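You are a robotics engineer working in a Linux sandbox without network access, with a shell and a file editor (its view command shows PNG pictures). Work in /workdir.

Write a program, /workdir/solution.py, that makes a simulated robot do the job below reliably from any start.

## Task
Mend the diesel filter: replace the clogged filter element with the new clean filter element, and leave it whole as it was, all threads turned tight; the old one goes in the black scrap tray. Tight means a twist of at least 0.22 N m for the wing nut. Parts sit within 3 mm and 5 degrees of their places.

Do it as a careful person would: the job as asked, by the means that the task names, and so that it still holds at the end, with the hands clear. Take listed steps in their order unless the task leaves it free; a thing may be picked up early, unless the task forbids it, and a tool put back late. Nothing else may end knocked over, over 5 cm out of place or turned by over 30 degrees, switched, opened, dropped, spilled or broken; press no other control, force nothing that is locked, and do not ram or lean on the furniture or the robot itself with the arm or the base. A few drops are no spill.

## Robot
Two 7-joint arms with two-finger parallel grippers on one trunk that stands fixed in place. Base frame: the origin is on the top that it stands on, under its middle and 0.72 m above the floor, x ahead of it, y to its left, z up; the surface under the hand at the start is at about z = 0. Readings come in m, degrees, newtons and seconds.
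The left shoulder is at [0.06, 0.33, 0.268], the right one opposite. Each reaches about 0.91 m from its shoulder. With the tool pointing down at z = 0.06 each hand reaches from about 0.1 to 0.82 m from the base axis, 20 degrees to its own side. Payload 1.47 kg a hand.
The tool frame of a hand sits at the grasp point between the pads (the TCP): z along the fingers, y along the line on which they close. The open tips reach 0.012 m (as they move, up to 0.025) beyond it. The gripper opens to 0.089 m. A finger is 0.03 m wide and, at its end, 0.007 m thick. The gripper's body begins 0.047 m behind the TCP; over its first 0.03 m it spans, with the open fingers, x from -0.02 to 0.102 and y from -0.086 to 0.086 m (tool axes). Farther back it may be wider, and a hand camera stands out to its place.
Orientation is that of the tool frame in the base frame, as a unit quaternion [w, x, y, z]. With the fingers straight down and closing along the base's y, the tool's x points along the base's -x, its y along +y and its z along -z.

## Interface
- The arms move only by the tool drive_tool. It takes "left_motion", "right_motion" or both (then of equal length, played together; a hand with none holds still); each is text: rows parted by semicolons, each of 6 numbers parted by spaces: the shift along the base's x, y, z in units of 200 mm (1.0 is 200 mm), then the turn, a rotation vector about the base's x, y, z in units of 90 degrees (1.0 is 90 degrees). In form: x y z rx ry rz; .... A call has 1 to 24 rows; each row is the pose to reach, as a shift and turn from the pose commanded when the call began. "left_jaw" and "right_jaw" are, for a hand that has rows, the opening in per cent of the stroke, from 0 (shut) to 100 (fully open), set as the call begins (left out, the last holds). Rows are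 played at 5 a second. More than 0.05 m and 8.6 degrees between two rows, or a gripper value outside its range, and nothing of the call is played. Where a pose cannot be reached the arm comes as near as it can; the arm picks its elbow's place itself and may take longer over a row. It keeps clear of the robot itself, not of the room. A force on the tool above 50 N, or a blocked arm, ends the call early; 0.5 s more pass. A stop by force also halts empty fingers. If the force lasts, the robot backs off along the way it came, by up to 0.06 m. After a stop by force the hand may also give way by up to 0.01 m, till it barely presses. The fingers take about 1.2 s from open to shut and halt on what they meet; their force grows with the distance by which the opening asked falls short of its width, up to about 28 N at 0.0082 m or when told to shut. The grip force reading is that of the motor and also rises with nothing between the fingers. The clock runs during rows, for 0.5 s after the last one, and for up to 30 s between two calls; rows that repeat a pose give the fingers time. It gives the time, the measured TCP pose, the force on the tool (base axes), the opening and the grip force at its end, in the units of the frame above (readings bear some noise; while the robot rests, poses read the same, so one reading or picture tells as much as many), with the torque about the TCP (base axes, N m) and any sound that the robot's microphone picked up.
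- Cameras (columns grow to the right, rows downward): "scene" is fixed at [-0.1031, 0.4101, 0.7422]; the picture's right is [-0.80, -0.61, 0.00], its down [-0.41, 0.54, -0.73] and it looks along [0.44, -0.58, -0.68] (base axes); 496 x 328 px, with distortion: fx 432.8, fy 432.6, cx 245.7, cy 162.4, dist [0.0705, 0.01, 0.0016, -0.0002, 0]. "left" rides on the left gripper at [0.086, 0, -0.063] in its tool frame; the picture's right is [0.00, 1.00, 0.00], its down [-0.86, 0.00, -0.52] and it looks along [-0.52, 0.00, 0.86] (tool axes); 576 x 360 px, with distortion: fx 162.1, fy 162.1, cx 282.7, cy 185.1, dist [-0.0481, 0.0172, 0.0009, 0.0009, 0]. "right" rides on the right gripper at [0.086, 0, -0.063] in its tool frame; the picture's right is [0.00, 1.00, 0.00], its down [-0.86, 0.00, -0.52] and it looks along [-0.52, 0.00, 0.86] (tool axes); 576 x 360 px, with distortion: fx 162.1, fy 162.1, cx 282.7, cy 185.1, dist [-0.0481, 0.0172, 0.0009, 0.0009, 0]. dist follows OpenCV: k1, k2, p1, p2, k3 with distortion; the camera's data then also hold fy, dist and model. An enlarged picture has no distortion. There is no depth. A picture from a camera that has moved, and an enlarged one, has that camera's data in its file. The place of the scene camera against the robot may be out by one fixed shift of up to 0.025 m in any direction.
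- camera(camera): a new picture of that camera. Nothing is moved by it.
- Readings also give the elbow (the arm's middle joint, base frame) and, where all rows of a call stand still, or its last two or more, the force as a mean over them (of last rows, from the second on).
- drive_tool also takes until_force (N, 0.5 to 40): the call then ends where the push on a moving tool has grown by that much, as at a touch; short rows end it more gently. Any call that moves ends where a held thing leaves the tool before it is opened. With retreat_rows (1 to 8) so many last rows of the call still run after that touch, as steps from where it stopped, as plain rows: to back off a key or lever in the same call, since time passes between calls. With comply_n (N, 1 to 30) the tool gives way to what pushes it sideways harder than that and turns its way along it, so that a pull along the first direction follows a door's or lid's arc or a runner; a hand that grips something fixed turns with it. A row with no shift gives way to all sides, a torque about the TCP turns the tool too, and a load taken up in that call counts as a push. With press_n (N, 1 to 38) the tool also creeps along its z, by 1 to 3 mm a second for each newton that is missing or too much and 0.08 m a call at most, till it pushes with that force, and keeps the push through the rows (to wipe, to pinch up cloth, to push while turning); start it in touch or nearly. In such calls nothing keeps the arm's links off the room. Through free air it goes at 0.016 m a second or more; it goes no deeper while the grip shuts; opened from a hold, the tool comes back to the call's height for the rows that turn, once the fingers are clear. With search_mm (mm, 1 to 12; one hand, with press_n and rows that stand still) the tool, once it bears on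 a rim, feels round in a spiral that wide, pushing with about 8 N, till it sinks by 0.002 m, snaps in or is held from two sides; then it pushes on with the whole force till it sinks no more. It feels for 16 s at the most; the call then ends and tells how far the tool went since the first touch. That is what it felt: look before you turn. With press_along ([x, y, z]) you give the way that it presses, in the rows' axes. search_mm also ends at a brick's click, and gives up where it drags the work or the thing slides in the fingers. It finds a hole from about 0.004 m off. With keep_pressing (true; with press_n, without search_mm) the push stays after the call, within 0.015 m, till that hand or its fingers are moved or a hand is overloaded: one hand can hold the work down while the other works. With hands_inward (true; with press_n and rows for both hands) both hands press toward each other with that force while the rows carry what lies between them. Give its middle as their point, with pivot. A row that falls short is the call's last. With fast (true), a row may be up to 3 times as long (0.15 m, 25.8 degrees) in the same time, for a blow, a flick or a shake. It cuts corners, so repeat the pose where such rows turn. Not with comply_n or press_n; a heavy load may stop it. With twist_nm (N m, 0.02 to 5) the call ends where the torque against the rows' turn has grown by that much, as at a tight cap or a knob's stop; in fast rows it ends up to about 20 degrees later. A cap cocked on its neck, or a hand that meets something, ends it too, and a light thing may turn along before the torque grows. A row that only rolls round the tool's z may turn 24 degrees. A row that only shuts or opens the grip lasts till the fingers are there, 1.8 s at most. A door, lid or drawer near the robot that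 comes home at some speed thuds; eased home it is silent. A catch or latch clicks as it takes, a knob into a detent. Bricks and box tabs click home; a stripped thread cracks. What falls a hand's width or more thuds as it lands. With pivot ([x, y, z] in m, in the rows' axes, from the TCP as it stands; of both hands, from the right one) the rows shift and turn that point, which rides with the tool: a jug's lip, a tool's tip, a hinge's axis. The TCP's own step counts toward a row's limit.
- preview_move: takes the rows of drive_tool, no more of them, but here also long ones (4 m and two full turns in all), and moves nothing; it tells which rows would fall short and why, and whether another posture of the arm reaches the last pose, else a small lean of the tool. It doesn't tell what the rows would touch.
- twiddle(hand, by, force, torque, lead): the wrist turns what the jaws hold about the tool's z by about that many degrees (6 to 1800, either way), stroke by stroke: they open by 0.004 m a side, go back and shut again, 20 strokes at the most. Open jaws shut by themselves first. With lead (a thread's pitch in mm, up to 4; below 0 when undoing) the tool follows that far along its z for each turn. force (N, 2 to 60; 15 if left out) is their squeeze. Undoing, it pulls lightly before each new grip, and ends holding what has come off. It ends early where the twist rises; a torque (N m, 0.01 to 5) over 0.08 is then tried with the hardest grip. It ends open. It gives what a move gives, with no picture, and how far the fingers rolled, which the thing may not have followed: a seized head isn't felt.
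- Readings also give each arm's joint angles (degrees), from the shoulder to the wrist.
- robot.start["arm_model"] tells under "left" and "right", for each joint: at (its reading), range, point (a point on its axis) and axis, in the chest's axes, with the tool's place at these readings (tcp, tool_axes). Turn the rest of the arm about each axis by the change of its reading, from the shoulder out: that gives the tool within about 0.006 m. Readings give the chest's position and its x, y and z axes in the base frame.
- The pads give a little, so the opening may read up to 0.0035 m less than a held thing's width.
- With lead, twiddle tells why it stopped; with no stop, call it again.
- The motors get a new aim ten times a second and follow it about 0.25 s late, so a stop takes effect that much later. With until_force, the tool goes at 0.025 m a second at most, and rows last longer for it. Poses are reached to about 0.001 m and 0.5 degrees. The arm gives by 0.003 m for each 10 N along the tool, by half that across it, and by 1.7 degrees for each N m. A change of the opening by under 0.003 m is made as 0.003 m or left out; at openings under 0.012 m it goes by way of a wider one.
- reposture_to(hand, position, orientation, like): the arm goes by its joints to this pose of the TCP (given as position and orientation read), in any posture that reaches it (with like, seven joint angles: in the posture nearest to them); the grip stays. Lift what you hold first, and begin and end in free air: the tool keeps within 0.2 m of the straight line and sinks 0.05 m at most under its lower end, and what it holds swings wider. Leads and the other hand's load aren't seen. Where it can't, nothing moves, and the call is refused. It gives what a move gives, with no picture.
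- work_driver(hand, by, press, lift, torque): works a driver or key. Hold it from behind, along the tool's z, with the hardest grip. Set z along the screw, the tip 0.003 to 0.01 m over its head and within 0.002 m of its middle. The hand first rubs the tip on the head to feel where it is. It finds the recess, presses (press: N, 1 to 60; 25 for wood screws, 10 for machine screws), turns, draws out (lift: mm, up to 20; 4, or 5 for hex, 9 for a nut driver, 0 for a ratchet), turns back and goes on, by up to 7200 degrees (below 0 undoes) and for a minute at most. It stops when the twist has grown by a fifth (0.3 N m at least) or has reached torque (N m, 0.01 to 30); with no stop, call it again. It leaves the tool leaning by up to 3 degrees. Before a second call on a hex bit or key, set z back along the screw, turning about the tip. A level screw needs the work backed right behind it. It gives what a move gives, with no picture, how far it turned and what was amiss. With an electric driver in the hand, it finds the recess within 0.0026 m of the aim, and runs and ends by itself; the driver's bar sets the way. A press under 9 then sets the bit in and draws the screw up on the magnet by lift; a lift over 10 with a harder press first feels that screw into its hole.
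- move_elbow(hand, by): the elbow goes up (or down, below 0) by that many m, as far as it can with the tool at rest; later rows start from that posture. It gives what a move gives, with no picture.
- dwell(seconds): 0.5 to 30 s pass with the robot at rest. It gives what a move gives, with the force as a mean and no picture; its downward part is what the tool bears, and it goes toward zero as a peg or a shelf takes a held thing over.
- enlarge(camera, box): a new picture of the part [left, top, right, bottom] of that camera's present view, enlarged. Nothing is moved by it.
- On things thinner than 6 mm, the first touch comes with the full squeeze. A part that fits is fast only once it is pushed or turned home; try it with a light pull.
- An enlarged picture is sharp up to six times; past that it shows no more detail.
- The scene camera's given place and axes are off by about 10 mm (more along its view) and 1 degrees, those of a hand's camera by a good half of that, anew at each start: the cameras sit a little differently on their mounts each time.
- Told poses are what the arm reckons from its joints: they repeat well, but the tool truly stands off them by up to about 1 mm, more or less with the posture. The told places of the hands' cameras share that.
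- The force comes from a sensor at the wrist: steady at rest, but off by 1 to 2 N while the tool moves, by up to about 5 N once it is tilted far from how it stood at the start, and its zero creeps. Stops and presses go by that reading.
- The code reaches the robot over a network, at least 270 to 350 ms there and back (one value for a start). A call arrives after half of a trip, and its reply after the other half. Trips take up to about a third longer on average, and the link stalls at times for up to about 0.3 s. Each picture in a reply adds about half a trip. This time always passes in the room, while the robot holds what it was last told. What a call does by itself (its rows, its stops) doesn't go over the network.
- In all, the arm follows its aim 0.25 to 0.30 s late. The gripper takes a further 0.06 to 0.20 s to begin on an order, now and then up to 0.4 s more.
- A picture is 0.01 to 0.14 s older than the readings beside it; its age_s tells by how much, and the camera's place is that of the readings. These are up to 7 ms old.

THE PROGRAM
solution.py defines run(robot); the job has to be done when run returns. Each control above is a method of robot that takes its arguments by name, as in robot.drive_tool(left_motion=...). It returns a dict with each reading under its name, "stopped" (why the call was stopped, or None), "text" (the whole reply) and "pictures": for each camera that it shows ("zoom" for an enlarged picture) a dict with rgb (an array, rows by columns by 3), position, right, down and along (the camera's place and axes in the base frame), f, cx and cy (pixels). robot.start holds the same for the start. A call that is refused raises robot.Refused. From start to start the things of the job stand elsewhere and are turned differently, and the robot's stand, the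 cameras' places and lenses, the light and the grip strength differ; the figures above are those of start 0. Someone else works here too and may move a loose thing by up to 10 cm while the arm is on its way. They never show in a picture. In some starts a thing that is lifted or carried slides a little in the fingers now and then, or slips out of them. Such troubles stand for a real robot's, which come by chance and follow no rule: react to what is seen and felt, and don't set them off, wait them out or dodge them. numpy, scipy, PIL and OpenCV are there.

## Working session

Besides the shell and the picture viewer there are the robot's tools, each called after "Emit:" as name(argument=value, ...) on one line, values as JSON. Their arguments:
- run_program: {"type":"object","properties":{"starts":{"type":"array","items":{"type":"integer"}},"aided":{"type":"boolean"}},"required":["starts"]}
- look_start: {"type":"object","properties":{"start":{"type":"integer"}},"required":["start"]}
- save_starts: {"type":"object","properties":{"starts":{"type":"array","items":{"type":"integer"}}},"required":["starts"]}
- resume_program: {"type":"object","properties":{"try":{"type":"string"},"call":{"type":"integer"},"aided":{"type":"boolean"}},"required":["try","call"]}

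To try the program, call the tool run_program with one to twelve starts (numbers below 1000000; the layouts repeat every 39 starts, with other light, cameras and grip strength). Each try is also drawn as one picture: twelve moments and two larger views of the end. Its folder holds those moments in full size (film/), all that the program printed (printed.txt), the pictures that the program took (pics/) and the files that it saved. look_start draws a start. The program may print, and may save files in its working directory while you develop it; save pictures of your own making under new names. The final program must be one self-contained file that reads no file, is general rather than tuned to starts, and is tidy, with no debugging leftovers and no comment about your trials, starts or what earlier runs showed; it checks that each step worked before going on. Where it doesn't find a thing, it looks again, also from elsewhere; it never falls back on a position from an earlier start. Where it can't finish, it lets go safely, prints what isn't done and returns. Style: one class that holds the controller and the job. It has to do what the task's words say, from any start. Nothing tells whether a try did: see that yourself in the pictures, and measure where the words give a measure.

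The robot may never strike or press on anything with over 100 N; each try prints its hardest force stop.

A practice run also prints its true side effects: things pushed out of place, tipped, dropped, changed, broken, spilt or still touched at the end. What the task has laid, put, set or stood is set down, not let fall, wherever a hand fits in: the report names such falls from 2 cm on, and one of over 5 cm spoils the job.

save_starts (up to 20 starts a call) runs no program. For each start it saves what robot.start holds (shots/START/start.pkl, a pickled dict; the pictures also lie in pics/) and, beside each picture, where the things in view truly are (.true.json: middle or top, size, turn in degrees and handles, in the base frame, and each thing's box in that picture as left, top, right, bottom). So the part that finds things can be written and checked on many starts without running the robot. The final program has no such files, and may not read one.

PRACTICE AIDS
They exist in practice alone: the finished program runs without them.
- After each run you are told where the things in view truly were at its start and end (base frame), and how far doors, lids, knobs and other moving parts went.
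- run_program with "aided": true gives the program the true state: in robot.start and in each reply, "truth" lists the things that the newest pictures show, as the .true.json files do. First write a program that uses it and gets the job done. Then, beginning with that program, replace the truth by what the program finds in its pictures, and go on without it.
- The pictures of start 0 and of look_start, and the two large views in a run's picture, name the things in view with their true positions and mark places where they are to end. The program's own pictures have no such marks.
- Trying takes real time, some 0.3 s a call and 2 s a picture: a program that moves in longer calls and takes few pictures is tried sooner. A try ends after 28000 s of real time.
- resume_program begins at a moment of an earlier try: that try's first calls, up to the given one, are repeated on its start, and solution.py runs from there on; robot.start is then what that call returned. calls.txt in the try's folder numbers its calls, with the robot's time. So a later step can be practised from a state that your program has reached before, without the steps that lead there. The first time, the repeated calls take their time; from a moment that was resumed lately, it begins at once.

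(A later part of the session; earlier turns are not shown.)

```bash
cd /workdir && cat dev/t7.py; cat dev/t8.py | head -50; cat dev/h_jam.py; cat dev/layouts.py; ls runs | tail -30; nproc; free -g
```

```text
import sys; sys.path.insert(0,'/workdir/dev')
from ov import *
np.set_printoptions(precision=2,suppress=True,linewidth=200)
MECH={0:(196.7,2.3),9:(177.2,5.25),2:(135.15,-160.5),14:(277.05,111.95),23:(327.4,-162.0),30:(205.3,11.5)}
def redo(e,mode):
    e=dict(e); tcp,tool=e['pose']
    if mode>=1: e['position']=tcp+tool@[0.086,0,-0.063]
    if mode>=2:
        a=np.radians(31.15)
        e['right'],e['down'],e['along']=np.array([[0,1,0],[-np.cos(a),0,-np.sin(a)],[-np.sin(a),0,np.cos(a)]])@tool.T
    return e
for s,m in MECH.items():
    db=load('/workdir/runs/016_start%d'%s)
    hand=db[[i for i,e in enumerate(db) if e['tag']=='unscrew_nut'][0]]['hand']
    es=[e for e in db if e['tag']=='calibrate_camera' and e['hand']==hand]
    un=[e for e in db if e['tag']=='unscrew_nut' and len(e['fits'])==2]
    _,pl,ax,_,_=un[0]['fits'][0]
    body=filter_body(es[0]['stack'])
    print('==',s,'mech',m,'vis',pl[:2]*1000,len(es))
    for mode in (0,1,2):
        mount,f=calibrate([view_of(redo(e,mode)) for e in es],body,pl,ax)
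        out=[]
        for e in un[2:9]:
            v=aim(view_of(redo(e,mode)),mount); _,np_,na,_,_=e['fits'][1]
            g=refine(v,body,f.place,f.axes,(0.02,0.02,0,0,0,6),(6,4,3,2))
            h=refine(v,THINGS['nut'].body,np.r_[g.place[:2],np_[2]],na,(0.002,0.002,0.002,0,0,6),(6,4,3,2))
            out.append([*(g.place[:2]*1000-m),g.score,*(h.place[:2]*1000-m),h.place[2]*1000-(e['truth']['wing nut']['centre'][2]*1000-11.5),h.score])
        print(' ',mode,'d',f.place[:2]*1000-m,'%.2f'%f.score,'close',np.mean(out,0),np.std(out,0)[[0,1,3,4]])
import sys; sys.path.insert(0,'/workdir/dev')
from ov import *
for s,r in ((9,range(23,31)),(14,range(24,32))):
    db=load('/workdir/runs/016_start%d'%s)
    for i in r:
        t=db[i]['truth']; print(s,i,db[i]['t'],[(n[:8],t[n]['centre'],t[n]['yaw'],t[n]['tilt']) for n in('filter bowl','wing nut')])
print(t['wing nut']); print(t['filter bowl'])
    def test(s):
        s.hand='right'
        def show(t):
            r=s.call('camera',camera='right'); n=s.truth['wing nut']; f=s.truth['filter bowl']
            s.say(t,s.state(),'T',s.reading('torque'),'nut',n['centre'],n['yaw'],n['tilt'],'filter',f['yaw'])
        show('start')
        for k in range(5):
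            s.spin(8,4); show('ccw')
        for k in range(5):
            s.spin(-8,4); show('cw')
        st=s.stance
        s.follow(shifted(st,0.004*UP),0.001,until_force=5); show('pull')
        s.follow(st,0.001,until_force=5); show('back')
        for k in range(4):
            s.spin(8,4); show('ccw')
        for k in range(4):
            s.spin(-8,4); show('cw')
        s.set_jaws(0.058); show('open'); s.set_jaws(0); show('shut')
        for k in range(4):
            s.spin(8,4); show('ccw')
        st=s.stance
        s.follow(shifted(st,0.004*UP),0.001,until_force=5); show('pull')
import json,pickle,numpy as np,cv2
for s in range(39):
    th={}
    for c in ('scene','left','right'):
        for t in json.load(open(f'shots/{s}/pics/000_{c}.true.json'))['things']:
            th[t['name']]=t
    st=pickle.load(open(f'shots/{s}/start.pkl','rb'))
    def f(n):
        t=th.get(n)
        return 'none' if t is None else '%.3f %.3f %.3f y%4d'%(*t['centre'],t['yaw'])
    print(s,'| bowl',f('filter bowl'),'| nut',f('wing nut')[-11:],'| new',f('clean filter element'),'| tray',f('black scrap tray'),'| leaf',f('leaflet'), [n for n in th if n not in ('filter bowl','wing nut','clean filter element','black scrap tray','leaflet','scrap','filter lid')])
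for s in range(39):
    th={}
    for c in ('scene','left','right'):
        for t in json.load(open(f'shots/{s}/pics/000_{c}.true.json'))['things']:
            th[t['name']]=t
    st=pickle.load(open(f'shots/{s}/start.pkl','rb'))
    print(s,[th[n]['size'] for n in ('filter bowl','clean filter element','black scrap tray') if n in th], st['left_position'],st['right_position'],st['pictures']['scene']['position'],st['chest position'])
ims=[cv2.imread(f'shots/{s}/pics/000_scene.png') for s in range(39)]
print(set(i.shape for i in ims))
for k in range(0,39,12):
    sub=[cv2.resize(i,(496,328)) for i in ims[k:k+12]]
    while len(sub)<12: sub.append(np.zeros_like(sub[0]))
    cv2.imwrite(f'dev/scenes{k}.png',np.vstack([np.hstack(sub[r*3:r*3+3]) for r in range(4)]))
005_start0
006_start0
007_start0
008_start0
009_start0
010_start2
011_start2
012_start14
012_start2
013_start1
013_start13
013_start14
013_start3
013_start30
013_start32
013_start4
013_start5
013_start7
013_start9
014_start14
015_start0
015_start9
016_start0
016_start14
016_start2
016_start23
016_start30
016_start9
017_start23
018_start9
2
               total        used        free      shared  buff/cache   available
Mem:               3           0           3           0           0           3
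Swap:              0           0           0
```

```bash
cd /workdir && sed -n 1,260p runs/016_start3/log.txt | grep -v POSTURE | cut -c1-200
```

```text
sed: can't read runs/016_start3/log.txt: No such file or directory
```

```bash
cd /workdir && cat runs/016_start0/log.txt | grep -v POSTURE | cut -c1-190 | head -420
```

```text
   0 #0 get_ready
  15 #6 survey
  17 #8  recognise filter
  17 #9     fit[1] filter ok s=0.55 c=0.72 [202.3 5.6 0.0] y74 t0 err=[5.3 3.6 -0.0] tilt=0
  17 #10     fit[2] filter ok s=0.57 c=0.72 [202.2 5.7 0.0] y74 t0 err=[5.2 3.7 -0.0] tilt=0
  17 #10  recognise new
  17 #11     fit[3] new NO s=0.29 c=0.05 [565.4 -7.3 0.0] y0 t0 err=[221.4 -212.3 -0.5] tilt=0
  17 #11     fit[3] new NO s=0.37 c=0.12 [558.4 4.6 27.0] y-88 t90 err=[215.4 -237.9 -11.0] tilt=0
  17 #12     fit[4] new ok s=0.84 c=0.92 [349.1 210.2 -4.3] y-1 t0 err=[5.1 5.2 -4.8] tilt=0
  17 #12     fit[4] new NO s=0.30 c=0.61 [301.1 200.8 20.3] y2 t90 err=[-5.5 -3.2 -17.7] tilt=0
  17 #12  recognise tray
  17 #13     fit[5] tray ok s=0.43 c=0.88 [285.7 -265.8 0.0] y161 t0 err=[12.7 4.2 -0.0] tilt=0
  17 #14     fit[6] tray NO s=0.16 c=0.10 [404.9 -695.3 0.0] y90 t0 err=[131.9 -425.3 0.0] tilt=0
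  17 #15     fit[7] tray NO s=0.31 c=0.15 [187.2 -6.4 0.0] y161 t0 err=[-85.8 263.6 -0.0] tilt=0
  31 #19 take_off nut
  31 #19    easiest right [202.2 5.7 161.5] roll -3 merit 35
  31 #19    easiest left [202.2 5.7 161.5] roll 4 merit 35
  31 #19  use right
  31 #19  calibrate_camera
  63 #40     mount [3.5 4.1 1.4 3.3 2.1 1.4] score 0.49 err=[-0.6 1.0 -0.0] tilt=0
  63 #40  unscrew_nut
  63 #40     easiest right [196.4 3.0 161.5] roll -2 merit 35
  71 #44     fit[16] filter ok s=0.54 c=0.47 [196.4 3.2 0.0] y73 t0 err=[-0.6 1.2 -0.0] tilt=0
  71 #44     fit[16] nut ok s=0.56 c=0.64 [196.4 3.2 135.0] y73 t0 err=[-0.6 1.2 -0.5] tilt=0
  77 #46     feel 3 to z 161.5 free p=[196.0 2.5 161.2] yaw=-107 roll=-5 tilt=0 F=[ 0.  -0.4  0.3] Tz=0.02 gap=58.0 j3=23
  80 #48     shut p=[196.8 3.2 161.4] yaw=-107 roll=-6 tilt=-0 F=[ 0.5 -0.1  0.3] Tz=0.08 gap=17.9 j3=23
  82 #49     wind 84 False p=[195.7 2.8 161.7] yaw=-22 roll=-90 tilt=0 F=[-2.7 -2.6  2. ] Tz=-0.03 gap=16.8 j3=12
  87 #52     fit[17] filter ok s=0.55 c=0.48 [196.8 3.0 0.0] y73 t0 err=[-0.2 1.0 -0.0] tilt=0
  87 #52     fit[17] nut ok s=0.49 c=0.68 [196.8 3.0 135.2] y136 t0 err=[-0.2 1.0 -0.3] tilt=0
  92 #54     shut p=[196.6 2.8 161.5] yaw=-223 roll=111 tilt=-0 F=[-1.7 -1.7 -0.1] Tz=0.00 gap=17.9 j3=42
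  94 #55     wind 201 False p=[197.2 2.2 162.1] yaw=-22 roll=-90 tilt=-0 F=[ 1.8 -2.2  0. ] Tz=-0.01 gap=17.9 j3=13
  99 #58     fit[18] filter ok s=0.50 c=0.48 [197.5 1.9 0.0] y73 t0 err=[0.5 -0.1 -0.0] tilt=0
  99 #58     fit[18] nut NO s=0.21 c=0.53 [197.5 1.9 135.9] y-119 t0 err=[0.5 -0.1 0.4] tilt=0
  99 #58   FAIL unscrew_nut the wing nut is not on the stud p=[197.2 3.0 163.0] yaw=-202 roll=90 tilt=-0 F=[ 0.9 -0.4 -0.1] Tz=-0.02 gap=58.4 j3=39
Trying again: the wing nut is not on the stud.
  99 #58 back_off
 103 #60 take_off nut
 103 #60    easiest right [197.5 1.9 161.5] roll -3 merit 35
 103 #60    easiest left [197.5 1.9 161.5] roll 3 merit 35
 103 #60  use right
 103 #60  unscrew_nut
 103 #60     easiest right [197.5 1.9 161.5] roll -3 merit 35
 110 #64     fit[19] filter ok s=0.44 c=0.47 [196.2 3.3 0.0] y73 t0 err=[-0.8 1.3 -0.0] tilt=0
 110 #64     fit[19] nut ok s=0.48 c=0.62 [196.2 3.3 136.0] y158 t0 err=[-0.8 1.3 0.5] tilt=0
 118 #66     feel 3 to z 162.5 free p=[196.1 3.1 162.7] yaw=-203 roll=90 tilt=0 F=[0.2 0.  0.1] Tz=0.01 gap=58.4 j3=37
 120 #67     shut p=[195.9 2.7 162.8] yaw=-202 roll=90 tilt=0 F=[-1.  -2.5  0.4] Tz=0.01 gap=17.9 j3=36
 123 #68     wind 180 False p=[197.5 1.7 163.5] yaw=-22 roll=-90 tilt=-0 F=[ 4.3 -2.9  0.2] Tz=-0.02 gap=17.9 j3=11
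 128 #71     fit[20] filter ok s=0.52 c=0.49 [196.6 2.9 0.0] y73 t0 err=[-0.4 0.9 -0.0] tilt=0
 128 #71     fit[20] nut ok s=0.41 c=0.74 [196.6 2.9 136.6] y156 t0 err=[-0.4 0.9 0.1] tilt=0
 137 #77     shut p=[195.9 2.7 162.6] yaw=-204 roll=91 tilt=0 F=[ 0.  -0.3  0.5] Tz=0.00 gap=17.9 j3=38
 140 #78     wind 181 False p=[197.7 2.0 163.4] yaw=-22 roll=-90 tilt=0 F=[ 2.7 -0.5  0.1] Tz=-0.03 gap=17.9 j3=12
 144 #81     fit[21] filter ok s=0.54 c=0.49 [196.3 3.1 0.0] y73 t0 err=[-0.7 1.1 -0.0] tilt=0
 144 #81     fit[21] nut ok s=0.49 c=0.75 [196.3 3.1 137.3] y159 t0 err=[-0.7 1.1 -0.2] tilt=0
 153 #87     shut p=[195.8 2.9 163.9] yaw=-201 roll=89 tilt=0 F=[-0.8 -1.9  0.1] Tz=0.01 gap=17.9 j3=37
 156 #88     wind 179 False p=[197.5 1.9 164.5] yaw=-23 roll=-90 tilt=-0 F=[ 2.6 -5.4  1. ] Tz=-0.04 gap=17.9 j3=11
 161 #91     fit[22] filter ok s=0.50 c=0.50 [196.4 3.1 0.0] y73 t0 err=[-0.6 1.1 -0.0] tilt=0
 161 #91     fit[22] nut ok s=0.43 c=0.75 [196.4 3.1 137.8] y156 t0 err=[-0.6 1.1 0.3] tilt=0
 170 #97     shut p=[195.7 2.8 164.6] yaw=-205 roll=92 tilt=0 F=[-0.9 -2.2  0. ] Tz=0.00 gap=17.9 j3=38
 172 #98     wind 182 False p=[197.6 2.0 165.1] yaw=-22 roll=-90 tilt=-0 F=[ 3.  -4.8  0.7] Tz=-0.02 gap=17.9 j3=12
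 177 #101     fit[23] filter ok s=0.51 c=0.49 [196.5 3.4 0.0] y73 t0 err=[-0.5 1.4 -0.0] tilt=0
 177 #101     fit[23] nut ok s=0.56 c=0.77 [196.5 3.4 138.5] y157 t0 err=[-0.5 1.4 0.0] tilt=0
 183 #104     shut p=[196.5 2.4 164.5] yaw=-203 roll=91 tilt=0 F=[-0.3 -2.4  0.5] Tz=0.00 gap=17.9 j3=39
 185 #105     wind 181 False p=[196.9 2.4 165.2] yaw=-22 roll=-90 tilt=-0 F=[ 2.3 -2.9  0.1] Tz=-0.05 gap=17.9 j3=13
 190 #108     fit[24] filter ok s=0.56 c=0.49 [196.3 3.1 0.0] y73 t0 err=[-0.7 1.1 -0.0] tilt=0
 190 #108     fit[24] nut ok s=0.54 c=0.78 [196.3 3.1 139.1] y159 t0 err=[-0.7 1.1 -0.4] tilt=0
 198 #113     shut p=[195.9 2.9 165.7] yaw=-201 roll=89 tilt=-0 F=[-0.3 -1.2  0.1] Tz=0.01 gap=17.9 j3=39
 200 #114     wind 179 False p=[197.6 2.0 166.4] yaw=-22 roll=-90 tilt=-0 F=[ 4.6 -2.4 -0.1] Tz=-0.03 gap=17.9 j3=13
 205 #117     fit[25] filter ok s=0.52 c=0.50 [196.4 3.4 0.0] y73 t0 err=[-0.6 1.4 -0.0] tilt=0
 205 #117     fit[25] nut ok s=0.60 c=0.79 [196.4 3.4 139.6] y156 t0 err=[-0.6 1.4 0.1] tilt=0
 214 #123     shut p=[195.7 2.7 165.0] yaw=-204 roll=91 tilt=-0 F=[-0.9 -2.6  0.5] Tz=0.00 gap=17.9 j3=40
 217 #124     wind 181 False p=[197.6 2.4 165.3] yaw=-22 roll=-90 tilt=-0 F=[ 2.7 -3.6 -0.1] Tz=-0.04 gap=17.9 j3=14
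 218 #125     feel 4 to z 173.3 TOUCH p=[197.6 2.3 165.3] yaw=-22 roll=-90 tilt=-0 F=[ 1.4 -2.3 -0.2] Tz=-0.01 gap=17.9 j3=14
 223 #128     fit[26] filter ok s=0.52 c=0.50 [196.2 3.3 0.0] y73 t0 err=[-0.8 1.3 -0.0] tilt=0
 223 #128     fit[26] nut ok s=0.56 c=0.77 [196.2 3.3 140.3] y159 t0 err=[-0.8 1.3 -0.2] tilt=0
 232 #134     shut p=[196.2 2.6 166.9] yaw=-201 roll=88 tilt=-0 F=[ 0.2 -2.4  0.1] Tz=0.00 gap=17.9 j3=39
 235 #135     wind 178 False p=[197.3 2.1 167.2] yaw=-22 roll=-90 tilt=-0 F=[ 2.  -2.   0.3] Tz=-0.02 gap=17.9 j3=14
 236 #136     feel 4 to z 175.2 TOUCH p=[197.3 2.2 167.2] yaw=-22 roll=-90 tilt=-0 F=[ 0.4 -0.5  0. ] Tz=0.02 gap=17.9 j3=14
 240 #139     fit[27] filter ok s=0.49 c=0.50 [196.5 3.3 0.0] y73 t0 err=[-0.5 0.3 -0.0] tilt=0
 240 #139     fit[27] nut ok s=0.56 c=0.78 [196.5 3.3 140.9] y155 t0 err=[-0.5 0.3 0.4] tilt=0
 248 #144     shut p=[195.9 3.0 167.3] yaw=-205 roll=93 tilt=0 F=[-0.7 -2.   0.1] Tz=0.00 gap=17.9 j3=40
 251 #145     wind 183 False p=[197.7 2.2 167.8] yaw=-22 roll=-90 tilt=-0 F=[ 2.2 -4.6  0.5] Tz=-0.03 gap=17.9 j3=13
 252 #146     feel 4 to z 175.8 TOUCH p=[197.7 2.2 167.8] yaw=-22 roll=-90 tilt=-0 F=[ 1.2 -2.8  0.1] Tz=0.02 gap=17.9 j3=14
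 256 #149     fit[28] filter ok s=0.51 c=0.50 [196.4 3.4 0.0] y73 t0 err=[-0.6 0.4 -0.0] tilt=0
 256 #149     fit[28] nut ok s=0.45 c=0.78 [196.4 3.4 141.6] y158 t0 err=[-0.6 0.4 0.1] tilt=0
 260 #151     shut p=[196.0 2.9 167.5] yaw=-202 roll=90 tilt=0 F=[-0.7 -2.3 -0.1] Tz=-0.01 gap=17.9 j3=40
 263 #152     wind 180 False p=[197.5 2.1 168.2] yaw=-22 roll=-90 tilt=0 F=[ 2.7 -4.3  0.7] Tz=-0.04 gap=17.9 j3=14
 264 #153     feel 4 to z 176.2 TOUCH p=[197.5 2.2 168.2] yaw=-22 roll=-90 tilt=-0 F=[ 1.4 -3.2  0.3] Tz=0.00 gap=17.9 j3=14
 269 #156     fit[29] filter ok s=0.48 c=0.50 [196.3 3.6 0.0] y73 t0 err=[-0.7 0.6 -0.0] tilt=0
 269 #156     fit[29] nut ok s=0.48 c=0.77 [196.3 3.6 142.2] y157 t0 err=[-0.7 0.6 -0.3] tilt=0
 278 #162     shut p=[196.1 2.9 167.7] yaw=-203 roll=91 tilt=0 F=[-0.4 -2.8  0.6] Tz=0.00 gap=17.9 j3=41
 281 #163     wind 181 False p=[197.3 2.6 168.7] yaw=-22 roll=-90 tilt=-0 F=[ 1.3 -2.7  0.3] Tz=0.00 gap=17.9 j3=14
 282 #164     feel 4 to z 176.7 free p=[196.4 3.9 177.5] yaw=-22 roll=-90 tilt=-0 F=[ 0.5 -0.1 -0.1] Tz=0.00 gap=17.9 j3=14
 282 #165     fit[30] nut ok s=0.50 c=0.79 [195.3 4.7 152.0] y-22 t0 err=[-0.7 0.8 0.5] tilt=0
 282 #165     load [1.4 0.3 25.5]
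 284 #166  set_aside
 284 #166     easiest right [398.7 -10.6 25.6] roll 3 merit 35
 284 #166   set_down
 297 #171      feel 2.5 to z 17.6 TOUCH p=[398.9 -10.2 25.6] yaw=-140 roll=3 tilt=-0 F=[ 0.6 -0.3  1. ] Tz=0.01 gap=17.9 j3=11
 300 #174      fit[31] nut ok s=0.58 c=0.53 [399.2 -9.0 0.0] y-140 t0 err=[0.2 1.0 -0.5] tilt=0
 300 #174 take_off lid
 300 #174    easiest right [196.3 3.6 145.5] roll -2 merit 35
 300 #174    easiest left [196.3 3.6 145.5] roll 3 merit 35
 300 #174  use right
 300 #174  lift_from_stud lid
 300 #174     easiest right [196.3 3.6 145.5] roll -2 merit 35
 306 #178     fit[32] filter ok s=0.63 c=0.50 [196.6 3.3 0.0] y73 t0 err=[-0.4 0.3 -0.0] tilt=0
 306 #178     fit[32] lid ok s=0.58 c=0.95 [196.6 3.3 46.0] y73 t0 err=[-0.4 0.3 -0.5] tilt=0
 312 #180     feel 3 to z 145.5 free p=[196.8 4.1 146.0] yaw=-110 roll=-2 tilt=0 F=[ 0.3 -0.3  0.3] Tz=0.01 gap=48.8 j3=26
 317 #184     shut p=[196.7 2.8 145.2] yaw=-110 roll=-2 tilt=0 F=[ 1.  -0.3  0.2] Tz=0.00 gap=28.8 j3=26
 317 #185     fit[33] lid ok s=0.52 c=0.83 [196.4 3.3 46.0] y73 t0 err=[-0.6 0.3 -0.5] tilt=0
 317 #185     load [0.4 -0.5 99.2]
 320 #186     feel 15 to z 160.2 free p=[196.5 3.0 160.1] yaw=-110 roll=-2 tilt=0 F=[ 0.7 -0.1 -2.6] Tz=0.01 gap=28.8 j3=25
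 322 #187  set_aside
 322 #187     easiest right [420.2 109.4 99.2] roll -9 merit 33
 322 #187   set_down
 333 #192      feel 2.5 to z 91.2 TOUCH p=[420.5 109.2 99.3] yaw=-120 roll=-9 tilt=-0 F=[ 0.3 -0.1 -2. ] Tz=0.02 gap=28.8 j3=17
 336 #195      fit[34] lid ok s=0.66 c=0.98 [420.3 109.9 0.0] y63 t0 err=[0.3 0.9 -0.5] tilt=0
 336 #195 take_off cup
 336 #195    easiest right [196.6 3.3 127.0] roll -2 merit 35
 336 #195    easiest left [196.6 3.3 127.0] roll 3 merit 35
 336 #195  use right
 336 #195  lift_from_stud cup
 336 #195     easiest right [196.6 3.3 127.0] roll -2 merit 35
 343 #199     fit[35] filter ok s=0.72 c=0.15 [196.2 3.5 0.0] y73 t0 err=[-0.8 0.5 -0.0] tilt=0
 343 #199     fit[35] cup ok s=0.55 c=0.95 [196.2 3.5 97.0] y73 t0 err=[-0.8 0.5 -0.0] tilt=0
 348 #201     feel 3 to z 127.0 free p=[196.2 3.9 126.6] yaw=-110 roll=-2 tilt=-0 F=[0.5 0.  0.4] Tz=0.01 gap=43.2 j3=28
 355 #206     shut p=[197.0 3.3 126.9] yaw=-110 roll=-2 tilt=-0 F=[0.3 0.4 0.4] Tz=0.01 gap=23.2 j3=28
 355 #207     fit[36] cup ok s=0.50 c=0.67 [196.0 3.3 97.0] y73 t0 err=[0.0 0.3 -0.0] tilt=0
 355 #207     load [-0.2 -0.7 29.9]
 358 #208     feel 15 to z 141.9 free p=[196.6 2.8 142.1] yaw=-110 roll=-2 tilt=-0 F=[ 0.6  0.4 -0.8] Tz=0.01 gap=23.2 j3=28
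 360 #209  set_aside
 360 #209     easiest right [430.7 -130.2 30.1] roll -32 merit 32
 360 #209   set_down
 370 #214      feel 2.5 to z 22.1 TOUCH p=[431.0 -130.2 29.9] yaw=-120 roll=-32 tilt=-0 F=[0.2 0.2 0.9] Tz=0.02 gap=23.2 j3=4
 373 #217      fit[37] cup ok s=0.74 c=0.98 [430.3 -130.2 0.0] y67 t0 err=[-0.7 0.8 0.0] tilt=0
 373 #217 take_off old
 373 #217    easiest right [196.2 3.5 107.5] roll -2 merit 35
 373 #217    easiest right [285.7 -265.8 85.5] roll 1 merit 35
 373 #217    easiest left [196.2 3.5 107.5] roll 3 merit 35
 373 #217    easiest left [273.2 -240.4 85.5] roll 5 merit 35
 373 #217  use right
 373 #217  lift_from_stud old
 373 #217     easiest right [196.2 3.5 107.5] roll -2 merit 35
 380 #221     fit[38] filter ok s=0.70 c=0.15 [196.2 3.2 0.0] y73 t0 err=[-0.8 0.2 -0.0] tilt=0
 380 #221     fit[38] old ok s=0.66 c=0.95 [196.2 3.2 22.1] y69 t0 err=[-0.8 0.2 -0.4] tilt=0
 386 #223     feel 3 to z 107.5 free p=[196.6 3.0 107.3] yaw=-110 roll=-2 tilt=0 F=[0.4 0.2 0.2] Tz=0.01 gap=73.1 j3=30
 387 #224     shut p=[196.6 3.1 107.5] yaw=-110 roll=-3 tilt=0 F=[0.6 0.2 0.5] Tz=0.00 gap=54.1 j3=30
 387 #225     fit[39] old ok s=0.56 c=0.94 [195.9 3.2 22.0] y69 t0 err=[-0.1 0.2 -0.5] tilt=0
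 387 #225     load [-0.4 -0.2 85.5]
 390 #226     feel 15 to z 122.5 free p=[196.9 3.2 122.5] yaw=-110 roll=-2 tilt=-0 F=[ 0.7  0.1 -1.1] Tz=0.01 gap=54.1 j3=30
 393 #227  set_in_tray
 393 #227     easiest right [286.1 -265.9 89.7] roll 1 merit 35
 398 #231     fit[40] tray ok s=0.44 c=0.96 [265.9 -269.0 0.0] y161 t0 err=[-7.1 1.0 -0.0] tilt=0
 398 #231     easiest right [285.3 -275.6 89.7] roll -1 merit 31
 398 #231   set_down
 407 #235      feel 2.5 to z 81.7 TOUCH p=[286.0 -275.1 89.6] yaw=-164 roll=-2 tilt=0 F=[ 0.6 -0.2  0.1] Tz=-0.01 gap=54.1 j3=-2
 410 #238      fit[41] old ok s=0.70 c=1.01 [285.0 -274.8 4.3] y15 t0 err=[-1.0 0.2 -0.2] tilt=0
 410 #238 put_on new
 410 #238    easiest right [196.2 3.2 107.5] roll -2 merit 35
 410 #238    easiest right [349.1 210.2 81.2] roll -18 merit 34
 410 #238    easiest left [196.2 3.2 107.5] roll 3 merit 35
 410 #238    easiest left [349.1 210.2 81.2] roll -2 merit 35
 410 #238  use right
 410 #238  pick_up new
 410 #238     easiest right [349.1 210.2 81.2] roll -18 merit 34
 418 #242     fit[42] new ok s=0.80 c=0.94 [343.8 205.1 0.0] y-1 t0 err=[-0.2 0.1 -0.5] tilt=0
 418 #242     easiest right [343.8 205.1 85.5] roll -17 merit 35
 423 #244     feel 3 to z 85.5 free p=[343.6 205.7 85.4] yaw=-100 roll=-18 tilt=-0 F=[0.3 0.  0. ] Tz=0.02 gap=78.0 j3=19
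 430 #249     shut p=[343.6 205.7 85.6] yaw=-101 roll=-17 tilt=0 F=[ 0.6 -0.1  0.5] Tz=0.00 gap=52.9 j3=19
 430 #250     fit[43] new ok s=0.74 c=0.88 [343.1 204.9 -0.0] y-1 t0 err=[0.1 -0.1 -0.5] tilt=0
 430 #250     load [-0.9 -0.6 85.6]
 432 #251  slip_on_stud
 432 #251     easiest right [196.2 3.2 107.5] roll -85 merit 35
 439 #255     fit[44] filter ok s=0.80 c=0.39 [196.6 3.2 0.0] y73 t0 err=[-0.4 0.2 -0.0] tilt=0
 439 #256     fit[45] new ok s=0.81 c=0.92 [236.5 -16.2 183.9] y73 t0 err=[0.6 -0.2 -0.6] tilt=0
 439 #256     load [-1.1 0.3 85.6]
 448 #262     feel 7 to z 231.7 free p=[195.6 3.0 231.8] yaw=-27 roll=-85 tilt=-0 F=[ 0.7 -0.1 -0.4] Tz=0.00 gap=52.9 j3=22
 459 #264     feel 4 to z 103.7 TOUCH p=[195.5 3.5 107.7] yaw=-27 roll=-85 tilt=-0 F=[ 0.4 -0.3  0.6] Tz=0.01 gap=52.9 j3=26
 459 #265     fit[46] new ok s=0.63 c=0.89 [196.3 3.4 22.1] y73 t0 err=[0.2 0.4 -0.4] tilt=0
 459 #265     load [-0.6 0.1 85.6]
 462 #267    easiest right [196.6 3.2 107.5] roll -2 merit 35
 470 #271    fit[47] filter ok s=0.72 c=0.15 [196.4 3.5 0.0] y73 t0 err=[-0.6 0.5 -0.0] tilt=0
 470 #271    fit[47] new ok s=0.67 c=0.97 [196.4 3.5 21.8] y73 t0 err=[0.4 0.5 -0.7] tilt=0
 470 #271 put_on cup
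 470 #271    easiest right [196.4 3.5 127.0] roll -2 merit 35
 470 #271    easiest right [430.3 -130.2 30.0] roll -29 merit 34
 470 #271    easiest left [196.4 3.5 127.0] roll 3 merit 35
 470 #271    easiest left [430.3 -130.2 30.0] roll 2 merit 35
 470 #271  use right
 470 #271  pick_up cup
 470 #271     easiest right [430.3 -130.2 30.0] roll -29 merit 34
 477 #275     fit[48] cup ok s=0.73 c=0.98 [430.2 -129.8 0.0] y71 t0 err=[-0.8 1.2 -0.0] tilt=0
< truncated lines 193-274 >
...ok s=0.52 c=0.52 [195.9 3.5 0.0] y73 t0 err=[-1.1 0.5 -0.0] tilt=0
 649 #380    fit[69] nut ok s=0.42 c=0.75 [195.9 3.5 142.5] y160 t0 err=[-1.1 0.5 1.0] tilt=0
 653 #382    shut p=[195.2 3.2 168.9] yaw=-20 roll=-92 tilt=-0 F=[-0.5 -2.7 -0.3] Tz=0.00 gap=17.9 j3=35
 659 #383    wind -180 False p=[197.8 1.9 168.2] yaw=-200 roll=88 tilt=0 F=[ 6.6 -4.7  0.7] Tz=0.03 gap=17.9 j3=64
 664 #386    fit[70] filter ok s=0.51 c=0.52 [196.1 3.7 0.0] y73 t0 err=[-0.9 0.7 -0.0] tilt=0
 664 #386    fit[70] nut ok s=0.43 c=0.75 [196.1 3.7 142.1] y160 t0 err=[-0.9 0.7 0.6] tilt=0
 668 #388    shut p=[196.1 2.7 168.4] yaw=-20 roll=-92 tilt=-0 F=[ 0.4 -3.   0.4] Tz=0.00 gap=17.9 j3=36
 673 #389    wind -180 False p=[197.4 2.3 167.8] yaw=-200 roll=88 tilt=0 F=[ 2.9 -5.3  1.8] Tz=0.04 gap=17.9 j3=64
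 678 #392    fit[71] filter ok s=0.50 c=0.52 [195.9 3.6 0.0] y73 t0 err=[-1.1 0.6 -0.0] tilt=0
 678 #392    fit[71] nut ok s=0.43 c=0.76 [195.9 3.6 141.3] y160 t0 err=[-1.1 0.6 0.8] tilt=0
 684 #395    shut p=[195.8 3.1 167.5] yaw=-20 roll=-92 tilt=-0 F=[-0.4 -3.2 -0.1] Tz=0.00 gap=17.9 j3=35
 689 #396    wind -180 False p=[197.3 2.2 167.0] yaw=-200 roll=88 tilt=0 F=[ 3.8 -5.6  0.8] Tz=0.04 gap=17.9 j3=63
 694 #399    fit[72] filter ok s=0.52 c=0.52 [195.8 3.6 0.0] y73 t0 err=[-1.2 0.6 -0.0] tilt=0
 694 #399    fit[72] nut ok s=0.37 c=0.75 [195.8 3.6 140.6] y160 t0 err=[-1.2 0.6 0.1] tilt=0
 698 #401    shut p=[195.4 3.2 167.0] yaw=-20 roll=-92 tilt=-0 F=[ 0.3 -2.1  0. ] Tz=0.01 gap=17.9 j3=35
 704 #402    wind -180 False p=[197.7 2.3 166.5] yaw=-200 roll=88 tilt=0 F=[ 5.4 -2.3  0. ] Tz=0.04 gap=17.9 j3=63
 709 #405    fit[73] filter ok s=0.52 c=0.52 [196.0 4.0 0.0] y73 t0 err=[-0.0 1.0 -0.0] tilt=0
 709 #405    fit[73] nut ok s=0.41 c=0.76 [196.0 4.0 139.9] y160 t0 err=[-0.0 1.0 0.4] tilt=0
 713 #407    shut p=[196.1 3.2 166.1] yaw=-20 roll=-92 tilt=0 F=[-0.1 -3.7  0.3] Tz=0.01 gap=17.9 j3=34
 719 #408    wind -180 False p=[197.3 2.3 165.1] yaw=-200 roll=88 tilt=0 F=[ 2.6 -5.5  1.2] Tz=0.05 gap=17.9 j3=63
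 724 #411    fit[74] filter ok s=0.53 c=0.52 [196.0 3.5 0.0] y73 t0 err=[0.0 0.5 -0.0] tilt=0
 724 #411    fit[74] nut ok s=0.43 c=0.76 [196.0 3.5 139.7] y160 t0 err=[0.0 0.5 1.2] tilt=0
 733 #417    shut p=[195.9 2.8 165.8] yaw=-20 roll=-93 tilt=0 F=[-0.3 -2.1 -0.1] Tz=0.02 gap=17.9 j3=33
 738 #418    wind -180 False p=[197.3 2.6 165.0] yaw=-200 roll=88 tilt=1 F=[ 4.9 -2.2  0. ] Tz=0.05 gap=17.9 j3=64
 743 #421    fit[75] filter ok s=0.47 c=0.52 [195.9 3.8 0.0] y73 t0 err=[-0.1 0.8 -0.0] tilt=0
 743 #421    fit[75] nut ok s=0.41 c=0.75 [195.9 3.8 138.9] y160 t0 err=[-0.1 0.8 0.4] tilt=0
 752 #427    shut p=[195.0 3.2 164.8] yaw=-20 roll=-92 tilt=-0 F=[-0.6 -2.7  0.1] Tz=0.00 gap=17.9 j3=34
 759 #428    wind -180 False p=[197.8 2.1 163.9] yaw=-200 roll=88 tilt=-0 F=[ 5.7 -2.6 -0.1] Tz=0.04 gap=17.9 j3=63
 764 #431    fit[76] filter ok s=0.47 c=0.52 [195.9 3.8 0.0] y73 t0 err=[-0.1 0.8 -0.0] tilt=0
 764 #431    fit[76] nut ok s=0.39 c=0.75 [195.9 3.8 138.3] y160 t0 err=[-0.1 0.8 0.8] tilt=0
 773 #437    shut p=[195.8 3.2 164.4] yaw=-19 roll=-93 tilt=-0 F=[-0.2 -3.   0.2] Tz=0.00 gap=17.9 j3=32
 778 #438    wind -180 False p=[197.2 2.6 164.0] yaw=-200 roll=87 tilt=-0 F=[ 4.5 -5.1 -0.3] Tz=0.04 gap=17.9 j3=62
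 784 #441    fit[77] filter ok s=0.49 c=0.51 [195.9 3.7 0.0] y73 t0 err=[-0.1 0.7 -0.0] tilt=0
 784 #441    fit[77] nut ok s=0.35 c=0.72 [195.9 3.7 138.2] y160 t0 err=[-0.1 0.7 1.7] tilt=0
 792 #447    shut p=[196.5 2.7 164.6] yaw=-20 roll=-92 tilt=-0 F=[-0.2 -1.7 -0.4] Tz=0.01 gap=17.9 j3=33
 798 #448    wind -180 False p=[196.8 2.8 164.0] yaw=-200 roll=88 tilt=-0 F=[ 2.  -3.5  1.3] Tz=0.03 gap=17.9 j3=62
 803 #451    fit[78] filter ok s=0.48 c=0.52 [196.0 3.7 0.0] y73 t0 err=[-0.0 0.7 -0.0] tilt=0
 803 #451    fit[78] nut NO s=0.31 c=0.70 [196.0 3.7 137.4] y160 t0 err=[-0.0 0.7 0.9] tilt=0
 803 #451  FAIL tighten_nut the wing nut is not on the stud p=[196.5 3.5 163.8] yaw=-19 roll=-93 tilt=-0 F=[ 0.6 -0.2 -0.3] Tz=0.00 gap=58.0 j3=31
Trying again: the wing nut is not on the stud.
 803 #451 back_off
 807 #453 tighten_nut
 807 #453    easiest right [196.0 3.7 161.5] roll -2 merit 35
 813 #457    fit[79] filter ok s=0.45 c=0.48 [195.9 4.0 0.0] y73 t0 err=[-0.1 1.0 -0.0] tilt=0
 813 #457    fit[79] nut ok s=0.44 c=0.61 [195.9 4.0 136.6] y159 t0 err=[-0.1 1.0 0.1] tilt=0
 822 #459    feel 3 to z 163.1 free p=[195.7 4.5 163.4] yaw=-21 roll=-92 tilt=0 F=[ 0.6 -0.3 -0.3] Tz=-0.01 gap=58.0 j3=34
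 828 #464    shut p=[195.2 3.3 162.9] yaw=-21 roll=-91 tilt=0 F=[-0.7 -2.6  0. ] Tz=0.00 gap=17.9 j3=34
 834 #465    wind -180 False p=[197.4 2.3 162.0] yaw=-201 roll=88 tilt=0 F=[ 5.9 -4.1  0.5] Tz=0.03 gap=17.9 j3=64
 839 #468    fit[80] filter ok s=0.48 c=0.51 [195.7 3.8 0.0] y73 t0 err=[-0.3 0.8 -0.0] tilt=0
 839 #468    fit[80] nut ok s=0.38 c=0.68 [195.7 3.8 136.2] y159 t0 err=[-0.3 0.8 0.7] tilt=0
 848 #474    shut p=[195.3 3.4 162.5] yaw=-22 roll=-91 tilt=-0 F=[-1.7 -1.7 -0.2] Tz=-0.01 gap=17.9 j3=34
 853 #475    wind -180 False p=[197.1 2.7 161.9] yaw=-201 roll=89 tilt=0 F=[ 3.7 -4.2 -0.4] Tz=0.10 gap=17.9 j3=63
 858 #478    fit[81] filter ok s=0.50 c=0.52 [195.7 3.8 0.0] y73 t0 err=[-0.3 0.8 -0.0] tilt=0
 858 #478    fit[81] nut ok s=0.38 c=0.66 [195.7 3.8 136.0] y160 t0 err=[-0.3 0.8 0.5] tilt=0
 862 #480    shut p=[195.2 3.3 162.3] yaw=-20 roll=-92 tilt=0 F=[-0.6 -2.8 -0.1] Tz=-0.01 gap=17.9 j3=32
 865 #481    wind -180 True p=[195.5 3.8 162.2] yaw=-45 roll=-67 tilt=0 F=[-0.2  0.2 -0.1] Tz=-0.11 gap=16.8 j3=37
 871 #486    twist 0.04 p=[195.5 3.7 162.2] yaw=-45 roll=-67 tilt=0 F=[-0.2 -0.7  0.5] Tz=0.05 gap=16.8 j3=37
 874 #489    fit[82] filter ok s=0.48 c=0.53 [195.8 4.0 0.0] y73 t0 err=[-0.2 1.0 -0.0] tilt=0
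 874 #489    fit[82] nut ok s=0.46 c=0.61 [195.8 4.0 135.6] y156 t0 err=[-0.2 1.0 0.1] tilt=0
 878 #491    shut p=[195.2 3.4 162.2] yaw=-24 roll=-88 tilt=0 F=[-0.9 -2.9  0.1] Tz=0.01 gap=17.9 j3=33
 880 #492    wind -178 True p=[195.5 4.2 161.9] yaw=-50 roll=-62 tilt=0 F=[-0.8 -0.4 -0.3] Tz=-0.19 gap=16.8 j3=37
 886 #497    twist -0.11 p=[195.5 4.1 161.9] yaw=-50 roll=-62 tilt=0 F=[-1.   0.5  0. ] Tz=-0.14 gap=16.8 j3=37
 889 #500    fit[83] filter ok s=0.48 c=0.53 [195.8 4.2 0.0] y73 t0 err=[-0.2 1.2 -0.0] tilt=0
 889 #500    fit[83] nut ok s=0.48 c=0.61 [195.8 4.2 135.6] y150 t0 err=[-0.2 1.2 0.1] tilt=0
 894 #502    shut p=[195.5 3.6 161.9] yaw=-30 roll=-82 tilt=-0 F=[-2.1 -4.2  1.4] Tz=0.01 gap=17.9 j3=33
 896 #503    wind -172 True p=[195.6 4.0 161.7] yaw=-52 roll=-60 tilt=0 F=[-0.4  0.7 -0.4] Tz=-0.30 gap=16.8 j3=36
 902 #508    twist -0.15 p=[195.6 4.0 161.7] yaw=-51 roll=-61 tilt=-0 F=[-0.2  1.3 -0.4] Tz=-0.14 gap=16.8 j3=36
 906 #511    fit[84] filter ok s=0.49 c=0.54 [195.9 3.9 0.0] y73 t0 err=[-0.1 0.9 -0.0] tilt=0
 906 #511    fit[84] nut ok s=0.47 c=0.61 [195.9 3.9 135.8] y147 t0 err=[-0.1 0.9 0.3] tilt=0
 910 #513    shut p=[195.6 3.6 161.7] yaw=-32 roll=-80 tilt=-0 F=[-1.  -1.5 -0.4] Tz=0.05 gap=17.9 j3=33
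 912 #514    wind -170 True p=[195.5 4.1 161.5] yaw=-55 roll=-58 tilt=0 F=[-0.4  0.8 -0.5] Tz=-0.18 gap=16.8 j3=36
 918 #519    twist -0.08 p=[195.5 4.1 161.5] yaw=-54 roll=-58 tilt=-0 F=[-1.3 -0.1  1.2] Tz=-0.06 gap=16.8 j3=36
 921 #522    fit[85] filter ok s=0.49 c=0.53 [195.8 3.8 0.0] y73 t0 err=[-0.2 0.8 -0.0] tilt=0
 921 #522    fit[85] nut ok s=0.49 c=0.62 [195.8 3.8 135.7] y145 t0 err=[-0.2 0.8 0.2] tilt=0
 929 #527    shut p=[195.8 3.5 162.4] yaw=-35 roll=-77 tilt=-0 F=[-1.9 -3.5  1.2] Tz=0.03 gap=17.9 j3=32
 931 #528    wind -167 True p=[195.9 3.6 162.3] yaw=-56 roll=-56 tilt=-0 F=[-0.2 -0.2 -0.2] Tz=-0.20 gap=17.3 j3=35
 938 #533    twist -0.10 p=[195.9 3.6 162.3] yaw=-56 roll=-57 tilt=0 F=[0.5 0.2 0. ] Tz=-0.06 gap=17.3 j3=35
 941 #536    fit[86] filter ok s=0.51 c=0.53 [195.9 4.0 0.0] y73 t0 err=[-0.1 1.0 -0.0] tilt=0
 941 #536    fit[86] nut ok s=0.48 c=0.61 [195.9 4.0 135.5] y143 t0 err=[-0.1 1.0 -0.0] tilt=0
 945 #538    shut p=[195.7 3.5 162.3] yaw=-37 roll=-75 tilt=0 F=[-1.6 -2.9  0.9] Tz=0.03 gap=17.9 j3=32
 947 #539    wind -165 True p=[195.7 4.2 162.2] yaw=-59 roll=-53 tilt=0 F=[-1.2  0.4 -0.2] Tz=-0.25 gap=17.3 j3=35
 954 #544    twist -0.15 p=[195.7 4.2 162.2] yaw=-59 roll=-53 tilt=0 F=[-0.9  1.8 -0.1] Tz=-0.13 gap=17.3 j3=35
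 957 #547    fit[87] filter ok s=0.48 c=0.52 [196.1 4.0 0.0] y73 t0 err=[0.1 1.0 -0.0] tilt=0
 957 #547    fit[87] nut ok s=0.49 c=0.61 [196.1 4.0 135.6] y140 t0 err=[0.1 1.0 0.1] tilt=0
 961 #549    shut p=[195.4 3.8 162.0] yaw=-40 roll=-72 tilt=-0 F=[-1.  -1.9  0.4] Tz=-0.06 gap=17.9 j3=32
 963 #550    wind -162 True p=[196.1 3.8 161.9] yaw=-62 roll=-50 tilt=-0 F=[-0.3  1.  -0.3] Tz=-0.28 gap=16.8 j3=35
 970 #555    twist -0.11 p=[196.1 3.8 161.9] yaw=-62 roll=-50 tilt=-0 F=[-0.7 -1.   1. ] Tz=-0.09 gap=16.8 j3=35
 972 #558    fit[88] filter ok s=0.48 c=0.52 [195.9 3.9 0.0] y73 t0 err=[-0.1 0.9 -0.0] tilt=0
 972 #558    fit[88] nut ok s=0.50 c=0.62 [195.9 3.9 135.8] y136 t0 err=[-0.1 0.9 0.3] tilt=0
 977 #560    shut p=[195.7 3.7 161.9] yaw=-44 roll=-69 tilt=-0 F=[-1.7 -2.9  0.8] Tz=-0.01 gap=17.9 j3=32
 979 #561    wind -159 True p=[195.9 4.2 161.8] yaw=-64 roll=-48 tilt=-0 F=[-0.2 -0.3 -0.3] Tz=-0.12 gap=16.8 j3=35
 986 #566    twist 0.01 p=[195.9 4.2 161.8] yaw=-64 roll=-48 tilt=-0 F=[-0.4 -0.8  0.5] Tz=0.07 gap=16.8 j3=35
 988 #569    fit[89] filter ok s=0.49 c=0.51 [196.0 4.0 0.0] y73 t0 err=[-0.0 1.0 -0.0] tilt=0
 988 #569    fit[89] nut ok s=0.48 c=0.62 [196.0 4.0 135.6] y136 t0 err=[-0.0 1.0 0.1] tilt=0
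 993 #571    shut p=[196.1 3.3 161.8] yaw=-44 roll=-69 tilt=-0 F=[-1.5 -3.4  0.8] Tz=0.03 gap=17.9 j3=31
 995 #572    wind -159 True p=[195.9 4.2 161.8] yaw=-65 roll=-48 tilt=0 F=[ 0.1 -0.2 -0.2] Tz=-0.10 gap=16.8 j3=34
1001 #577    twist 0.02 p=[195.9 4.2 161.8] yaw=-64 roll=-48 tilt=-0 F=[ 0.6  0.3 -0.3] Tz=-0.06 gap=16.8 j3=34
1004 #580    fit[90] filter ok s=0.49 c=0.51 [195.9 4.1 0.0] y73 t0 err=[-0.1 1.1 -0.0] tilt=0
1004 #580    fit[90] nut ok s=0.47 c=0.61 [195.9 4.1 135.6] y136 t0 err=[-0.1 1.1 0.1] tilt=0
1009 #582    shut p=[195.8 3.7 161.8] yaw=-44 roll=-69 tilt=-0 F=[-1.7 -2.7  0.5] Tz=0.03 gap=17.9 j3=30
1011 #583    wind -159 True p=[196.2 3.7 161.7] yaw=-66 roll=-46 tilt=0 F=[-0.1 -0.2 -0.3] Tz=-0.25 gap=17.3 j3=33
1018 #588    twist -0.11 p=[196.2 3.7 161.7] yaw=-65 roll=-47 tilt=-0 F=[ 0.4  0.3 -0.5] Tz=-0.03 gap=17.3 j3=33
1021 #591    fit[91] filter ok s=0.50 c=0.51 [196.0 4.0 0.0] y73 t0 err=[0.0 1.0 -0.0] tilt=0
1021 #591    fit[91] nut ok s=0.51 c=0.63 [196.0 4.0 135.7] y132 t0 err=[0.0 1.0 0.2] tilt=0
1027 #594    shut p=[195.8 3.8 162.0] yaw=-48 roll=-64 tilt=-0 F=[ 1.2  0.  -0.3] Tz=0.00 gap=17.9 j3=30
1029 #595    wind -154 True p=[196.3 3.8 162.2] yaw=-69 roll=-44 tilt=-0 F=[-0.7 -1.1 -0.2] Tz=-0.13 gap=16.8 j3=33
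1035 #600    twist -0.01 p=[196.3 3.8 162.2] yaw=-68 roll=-44 tilt=-0 F=[ 0.3  0.8 -0.3] Tz=-0.01 gap=16.8 j3=33
1038 #603    fit[92] filter ok s=0.50 c=0.50 [195.8 4.1 0.0] y73 t0 err=[-0.2 1.1 -0.0] tilt=0
1038 #603    fit[92] nut ok s=0.48 c=0.61 [195.8 4.1 135.8] y132 t0 err=[-0.2 1.1 0.3] tilt=0
1043 #605    shut p=[195.8 3.8 162.2] yaw=-48 roll=-64 tilt=-0 F=[-0.9 -0.8 -0.5] Tz=0.01 gap=17.9 j3=30
1045 #606    wind -154 True p=[196.2 4.0 162.2] yaw=-69 roll=-43 tilt=0 F=[ 0.1  0.  -0.5] Tz=-0.21 gap=16.8 j3=33
1051 #611    twist -0.12 p=[196.2 4.0 162.1] yaw=-69 roll=-44 tilt=-0 F=[ 0.   0.  -0.1] Tz=-0.06 gap=16.8 j3=33
1054 #614    fit[93] filter ok s=0.49 c=0.50 [195.8 4.1 0.0] y73 t0 err=[-0.2 1.1 -0.0] tilt=0
1054 #614    fit[93] nut ok s=0.48 c=0.62 [195.8 4.1 135.7] y131 t0 err=[-0.2 1.1 0.2] tilt=0
1059 #616    shut p=[195.7 3.9 162.0] yaw=-49 roll=-63 tilt=-0 F=[-0.6 -0.5 -0.7] Tz=0.00 gap=17.9 j3=30
1061 #617    wind -153 True p=[196.1 4.1 161.9] yaw=-71 roll=-42 tilt=0 F=[ 0.6  0.2 -0.6] Tz=-0.21 gap=16.8 j3=32
1067 #622    twist -0.14 p=[196.1 4.1 161.9] yaw=-70 roll=-42 tilt=-0 F=[ 0.5  0.5 -0.4] Tz=-0.10 gap=16.8 j3=32
1070 #625    fit[94] filter ok s=0.52 c=0.50 [196.0 4.2 0.0] y73 t0 err=[0.0 1.2 -0.0] tilt=0
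1070 #625    fit[94] nut ok s=0.50 c=0.64 [196.0 4.2 135.6] y128 t0 err=[0.0 1.2 0.1] tilt=0
1081 #631    shut p=[196.0 3.5 162.1] yaw=-52 roll=-60 tilt=-0 F=[ 2.5 -0.7 -0.3] Tz=-0.04 gap=17.9 j3=30
1082 #632    wind -150 True p=[196.0 4.4 162.0] yaw=-72 roll=-40 tilt=-0 F=[ 0.4 -0.1 -0.4] Tz=-0.06 gap=16.8 j3=33
1089 #637    twist -0.04 p=[196.0 4.4 162.0] yaw=-72 roll=-40 tilt=-0 F=[ 0.6  0.2 -0.4] Tz=-0.09 gap=16.8 j3=32
1092 #640    fit[95] filter ok s=0.49 c=0.49 [195.9 4.1 0.0] y73 t0 err=[-0.1 1.1 -0.0] tilt=0
1092 #640    fit[95] nut ok s=0.48 c=0.65 [195.9 4.1 135.8] y128 t0 err=[-0.1 1.1 0.3] tilt=0
1098 #643    shut p=[195.9 3.8 162.5] yaw=-52 roll=-60 tilt=0 F=[-0.8 -1.3 -0.1] Tz=0.01 gap=17.9 j3=29
1100 #644    wind -150 True p=[196.4 3.7 162.4] yaw=-73 roll=-39 tilt=0 F=[-0.2 -0.5 -0.2] Tz=-0.15 gap=16.8 j3=32
1106 #649    twist -0.04 p=[196.4 3.7 162.4] yaw=-72 roll=-40 tilt=0 F=[ 0.2 -0.2 -0.3] Tz=-0.09 gap=16.8 j3=32
1109 #652    fit[96] filter ok s=0.49 c=0.49 [196.0 4.2 0.0] y74 t0 err=[0.0 1.2 -0.0] tilt=0
1109 #652    fit[96] nut ok s=0.47 c=0.60 [196.0 4.2 135.7] y128 t0 err=[0.0 1.2 0.2] tilt=0
1114 #655    shut p=[195.9 3.6 162.2] yaw=-52 roll=-60 tilt=0 F=[-0.4 -0.5 -0.7] Tz=0.01 gap=17.9 j3=28
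1116 #656    wind -150 True p=[196.3 3.3 162.2] yaw=-75 roll=-38 tilt=0 F=[-0.2 -0.5 -0.4] Tz=-0.14 gap=16.8 j3=32
1123 #661    twist -0.04 p=[196.3 3.4 162.2] yaw=-74 roll=-38 tilt=0 F=[ 0.7  0.1 -0.7] Tz=-0.15 gap=16.8 j3=32
1126 #664    fit[97] filter ok s=0.49 c=0.49 [195.9 4.0 0.0] y73 t0 err=[-0.1 1.0 -0.0] tilt=0
1126 #664    fit[97] nut ok s=0.48 c=0.63 [195.9 4.0 135.8] y126 t0 err=[-0.1 1.0 0.3] tilt=0
1130 #666    shut p=[195.6 4.0 161.9] yaw=-53 roll=-59 tilt=0 F=[-0.3 -0.9 -0.6] Tz=0.03 gap=17.9 j3=28
1132 #667    wind -149 True p=[196.0 4.3 161.8] yaw=-74 roll=-38 tilt=0 F=[ 0.2  0.  -0.6] Tz=-0.11 gap=16.8 j3=31
1138 #672    twist -0.05 p=[196.0 4.3 161.8] yaw=-74 roll=-38 tilt=0 F=[ 0.4  0.2 -1. ] Tz=-0.06 gap=16.8 j3=31
1141 #675    fit[98] filter ok s=0.49 c=0.48 [196.0 4.1 0.0] y73 t0 err=[0.0 1.1 -0.0] tilt=0
1141 #675    fit[98] nut ok s=0.50 c=0.63 [196.0 4.1 135.7] y126 t0 err=[0.0 1.1 0.2] tilt=0
1150 #681    shut p=[195.9 4.1 162.5] yaw=-53 roll=-59 tilt=0 F=[-1.  -1.8 -0.8] Tz=-0.03 gap=17.9 j3=28
1152 #682    wind -149 True p=[196.1 4.7 162.4] yaw=-74 roll=-38 tilt=0 F=[ 0.1 -0.9 -0.9] Tz=-0.08 gap=16.8 j3=31
1159 #687    twist -0.05 p=[196.1 4.8 162.4] yaw=-74 roll=-38 tilt=0 F=[ 0.3 -0.4 -0.7] Tz=-0.07 gap=16.8 j3=31
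1162 #690    fit[99] filter ok s=0.51 c=0.49 [196.0 4.0 0.0] y73 t0 err=[-0.0 1.0 -0.0] tilt=0
1162 #690    fit[99] nut ok s=0.49 c=0.64 [196.0 4.0 135.5] y126 t0 err=[-0.0 1.0 0.0] tilt=0
1169 #694    shut p=[196.1 3.6 161.7] yaw=-54 roll=-59 tilt=0 F=[-0.9 -1.  -0.6] Tz=0.00 gap=17.9 j3=28
1171 #695    wind -149 True p=[196.3 3.6 161.7] yaw=-75 roll=-37 tilt=0 F=[ 0.4 -0.9 -0.8] Tz=-0.12 gap=16.8 j3=30
1177 #700    twist -0.00 p=[196.3 3.7 161.7] yaw=-75 roll=-38 tilt=0 F=[ 0.8 -0.5 -0.5] Tz=0.08 gap=16.8 j3=30
```

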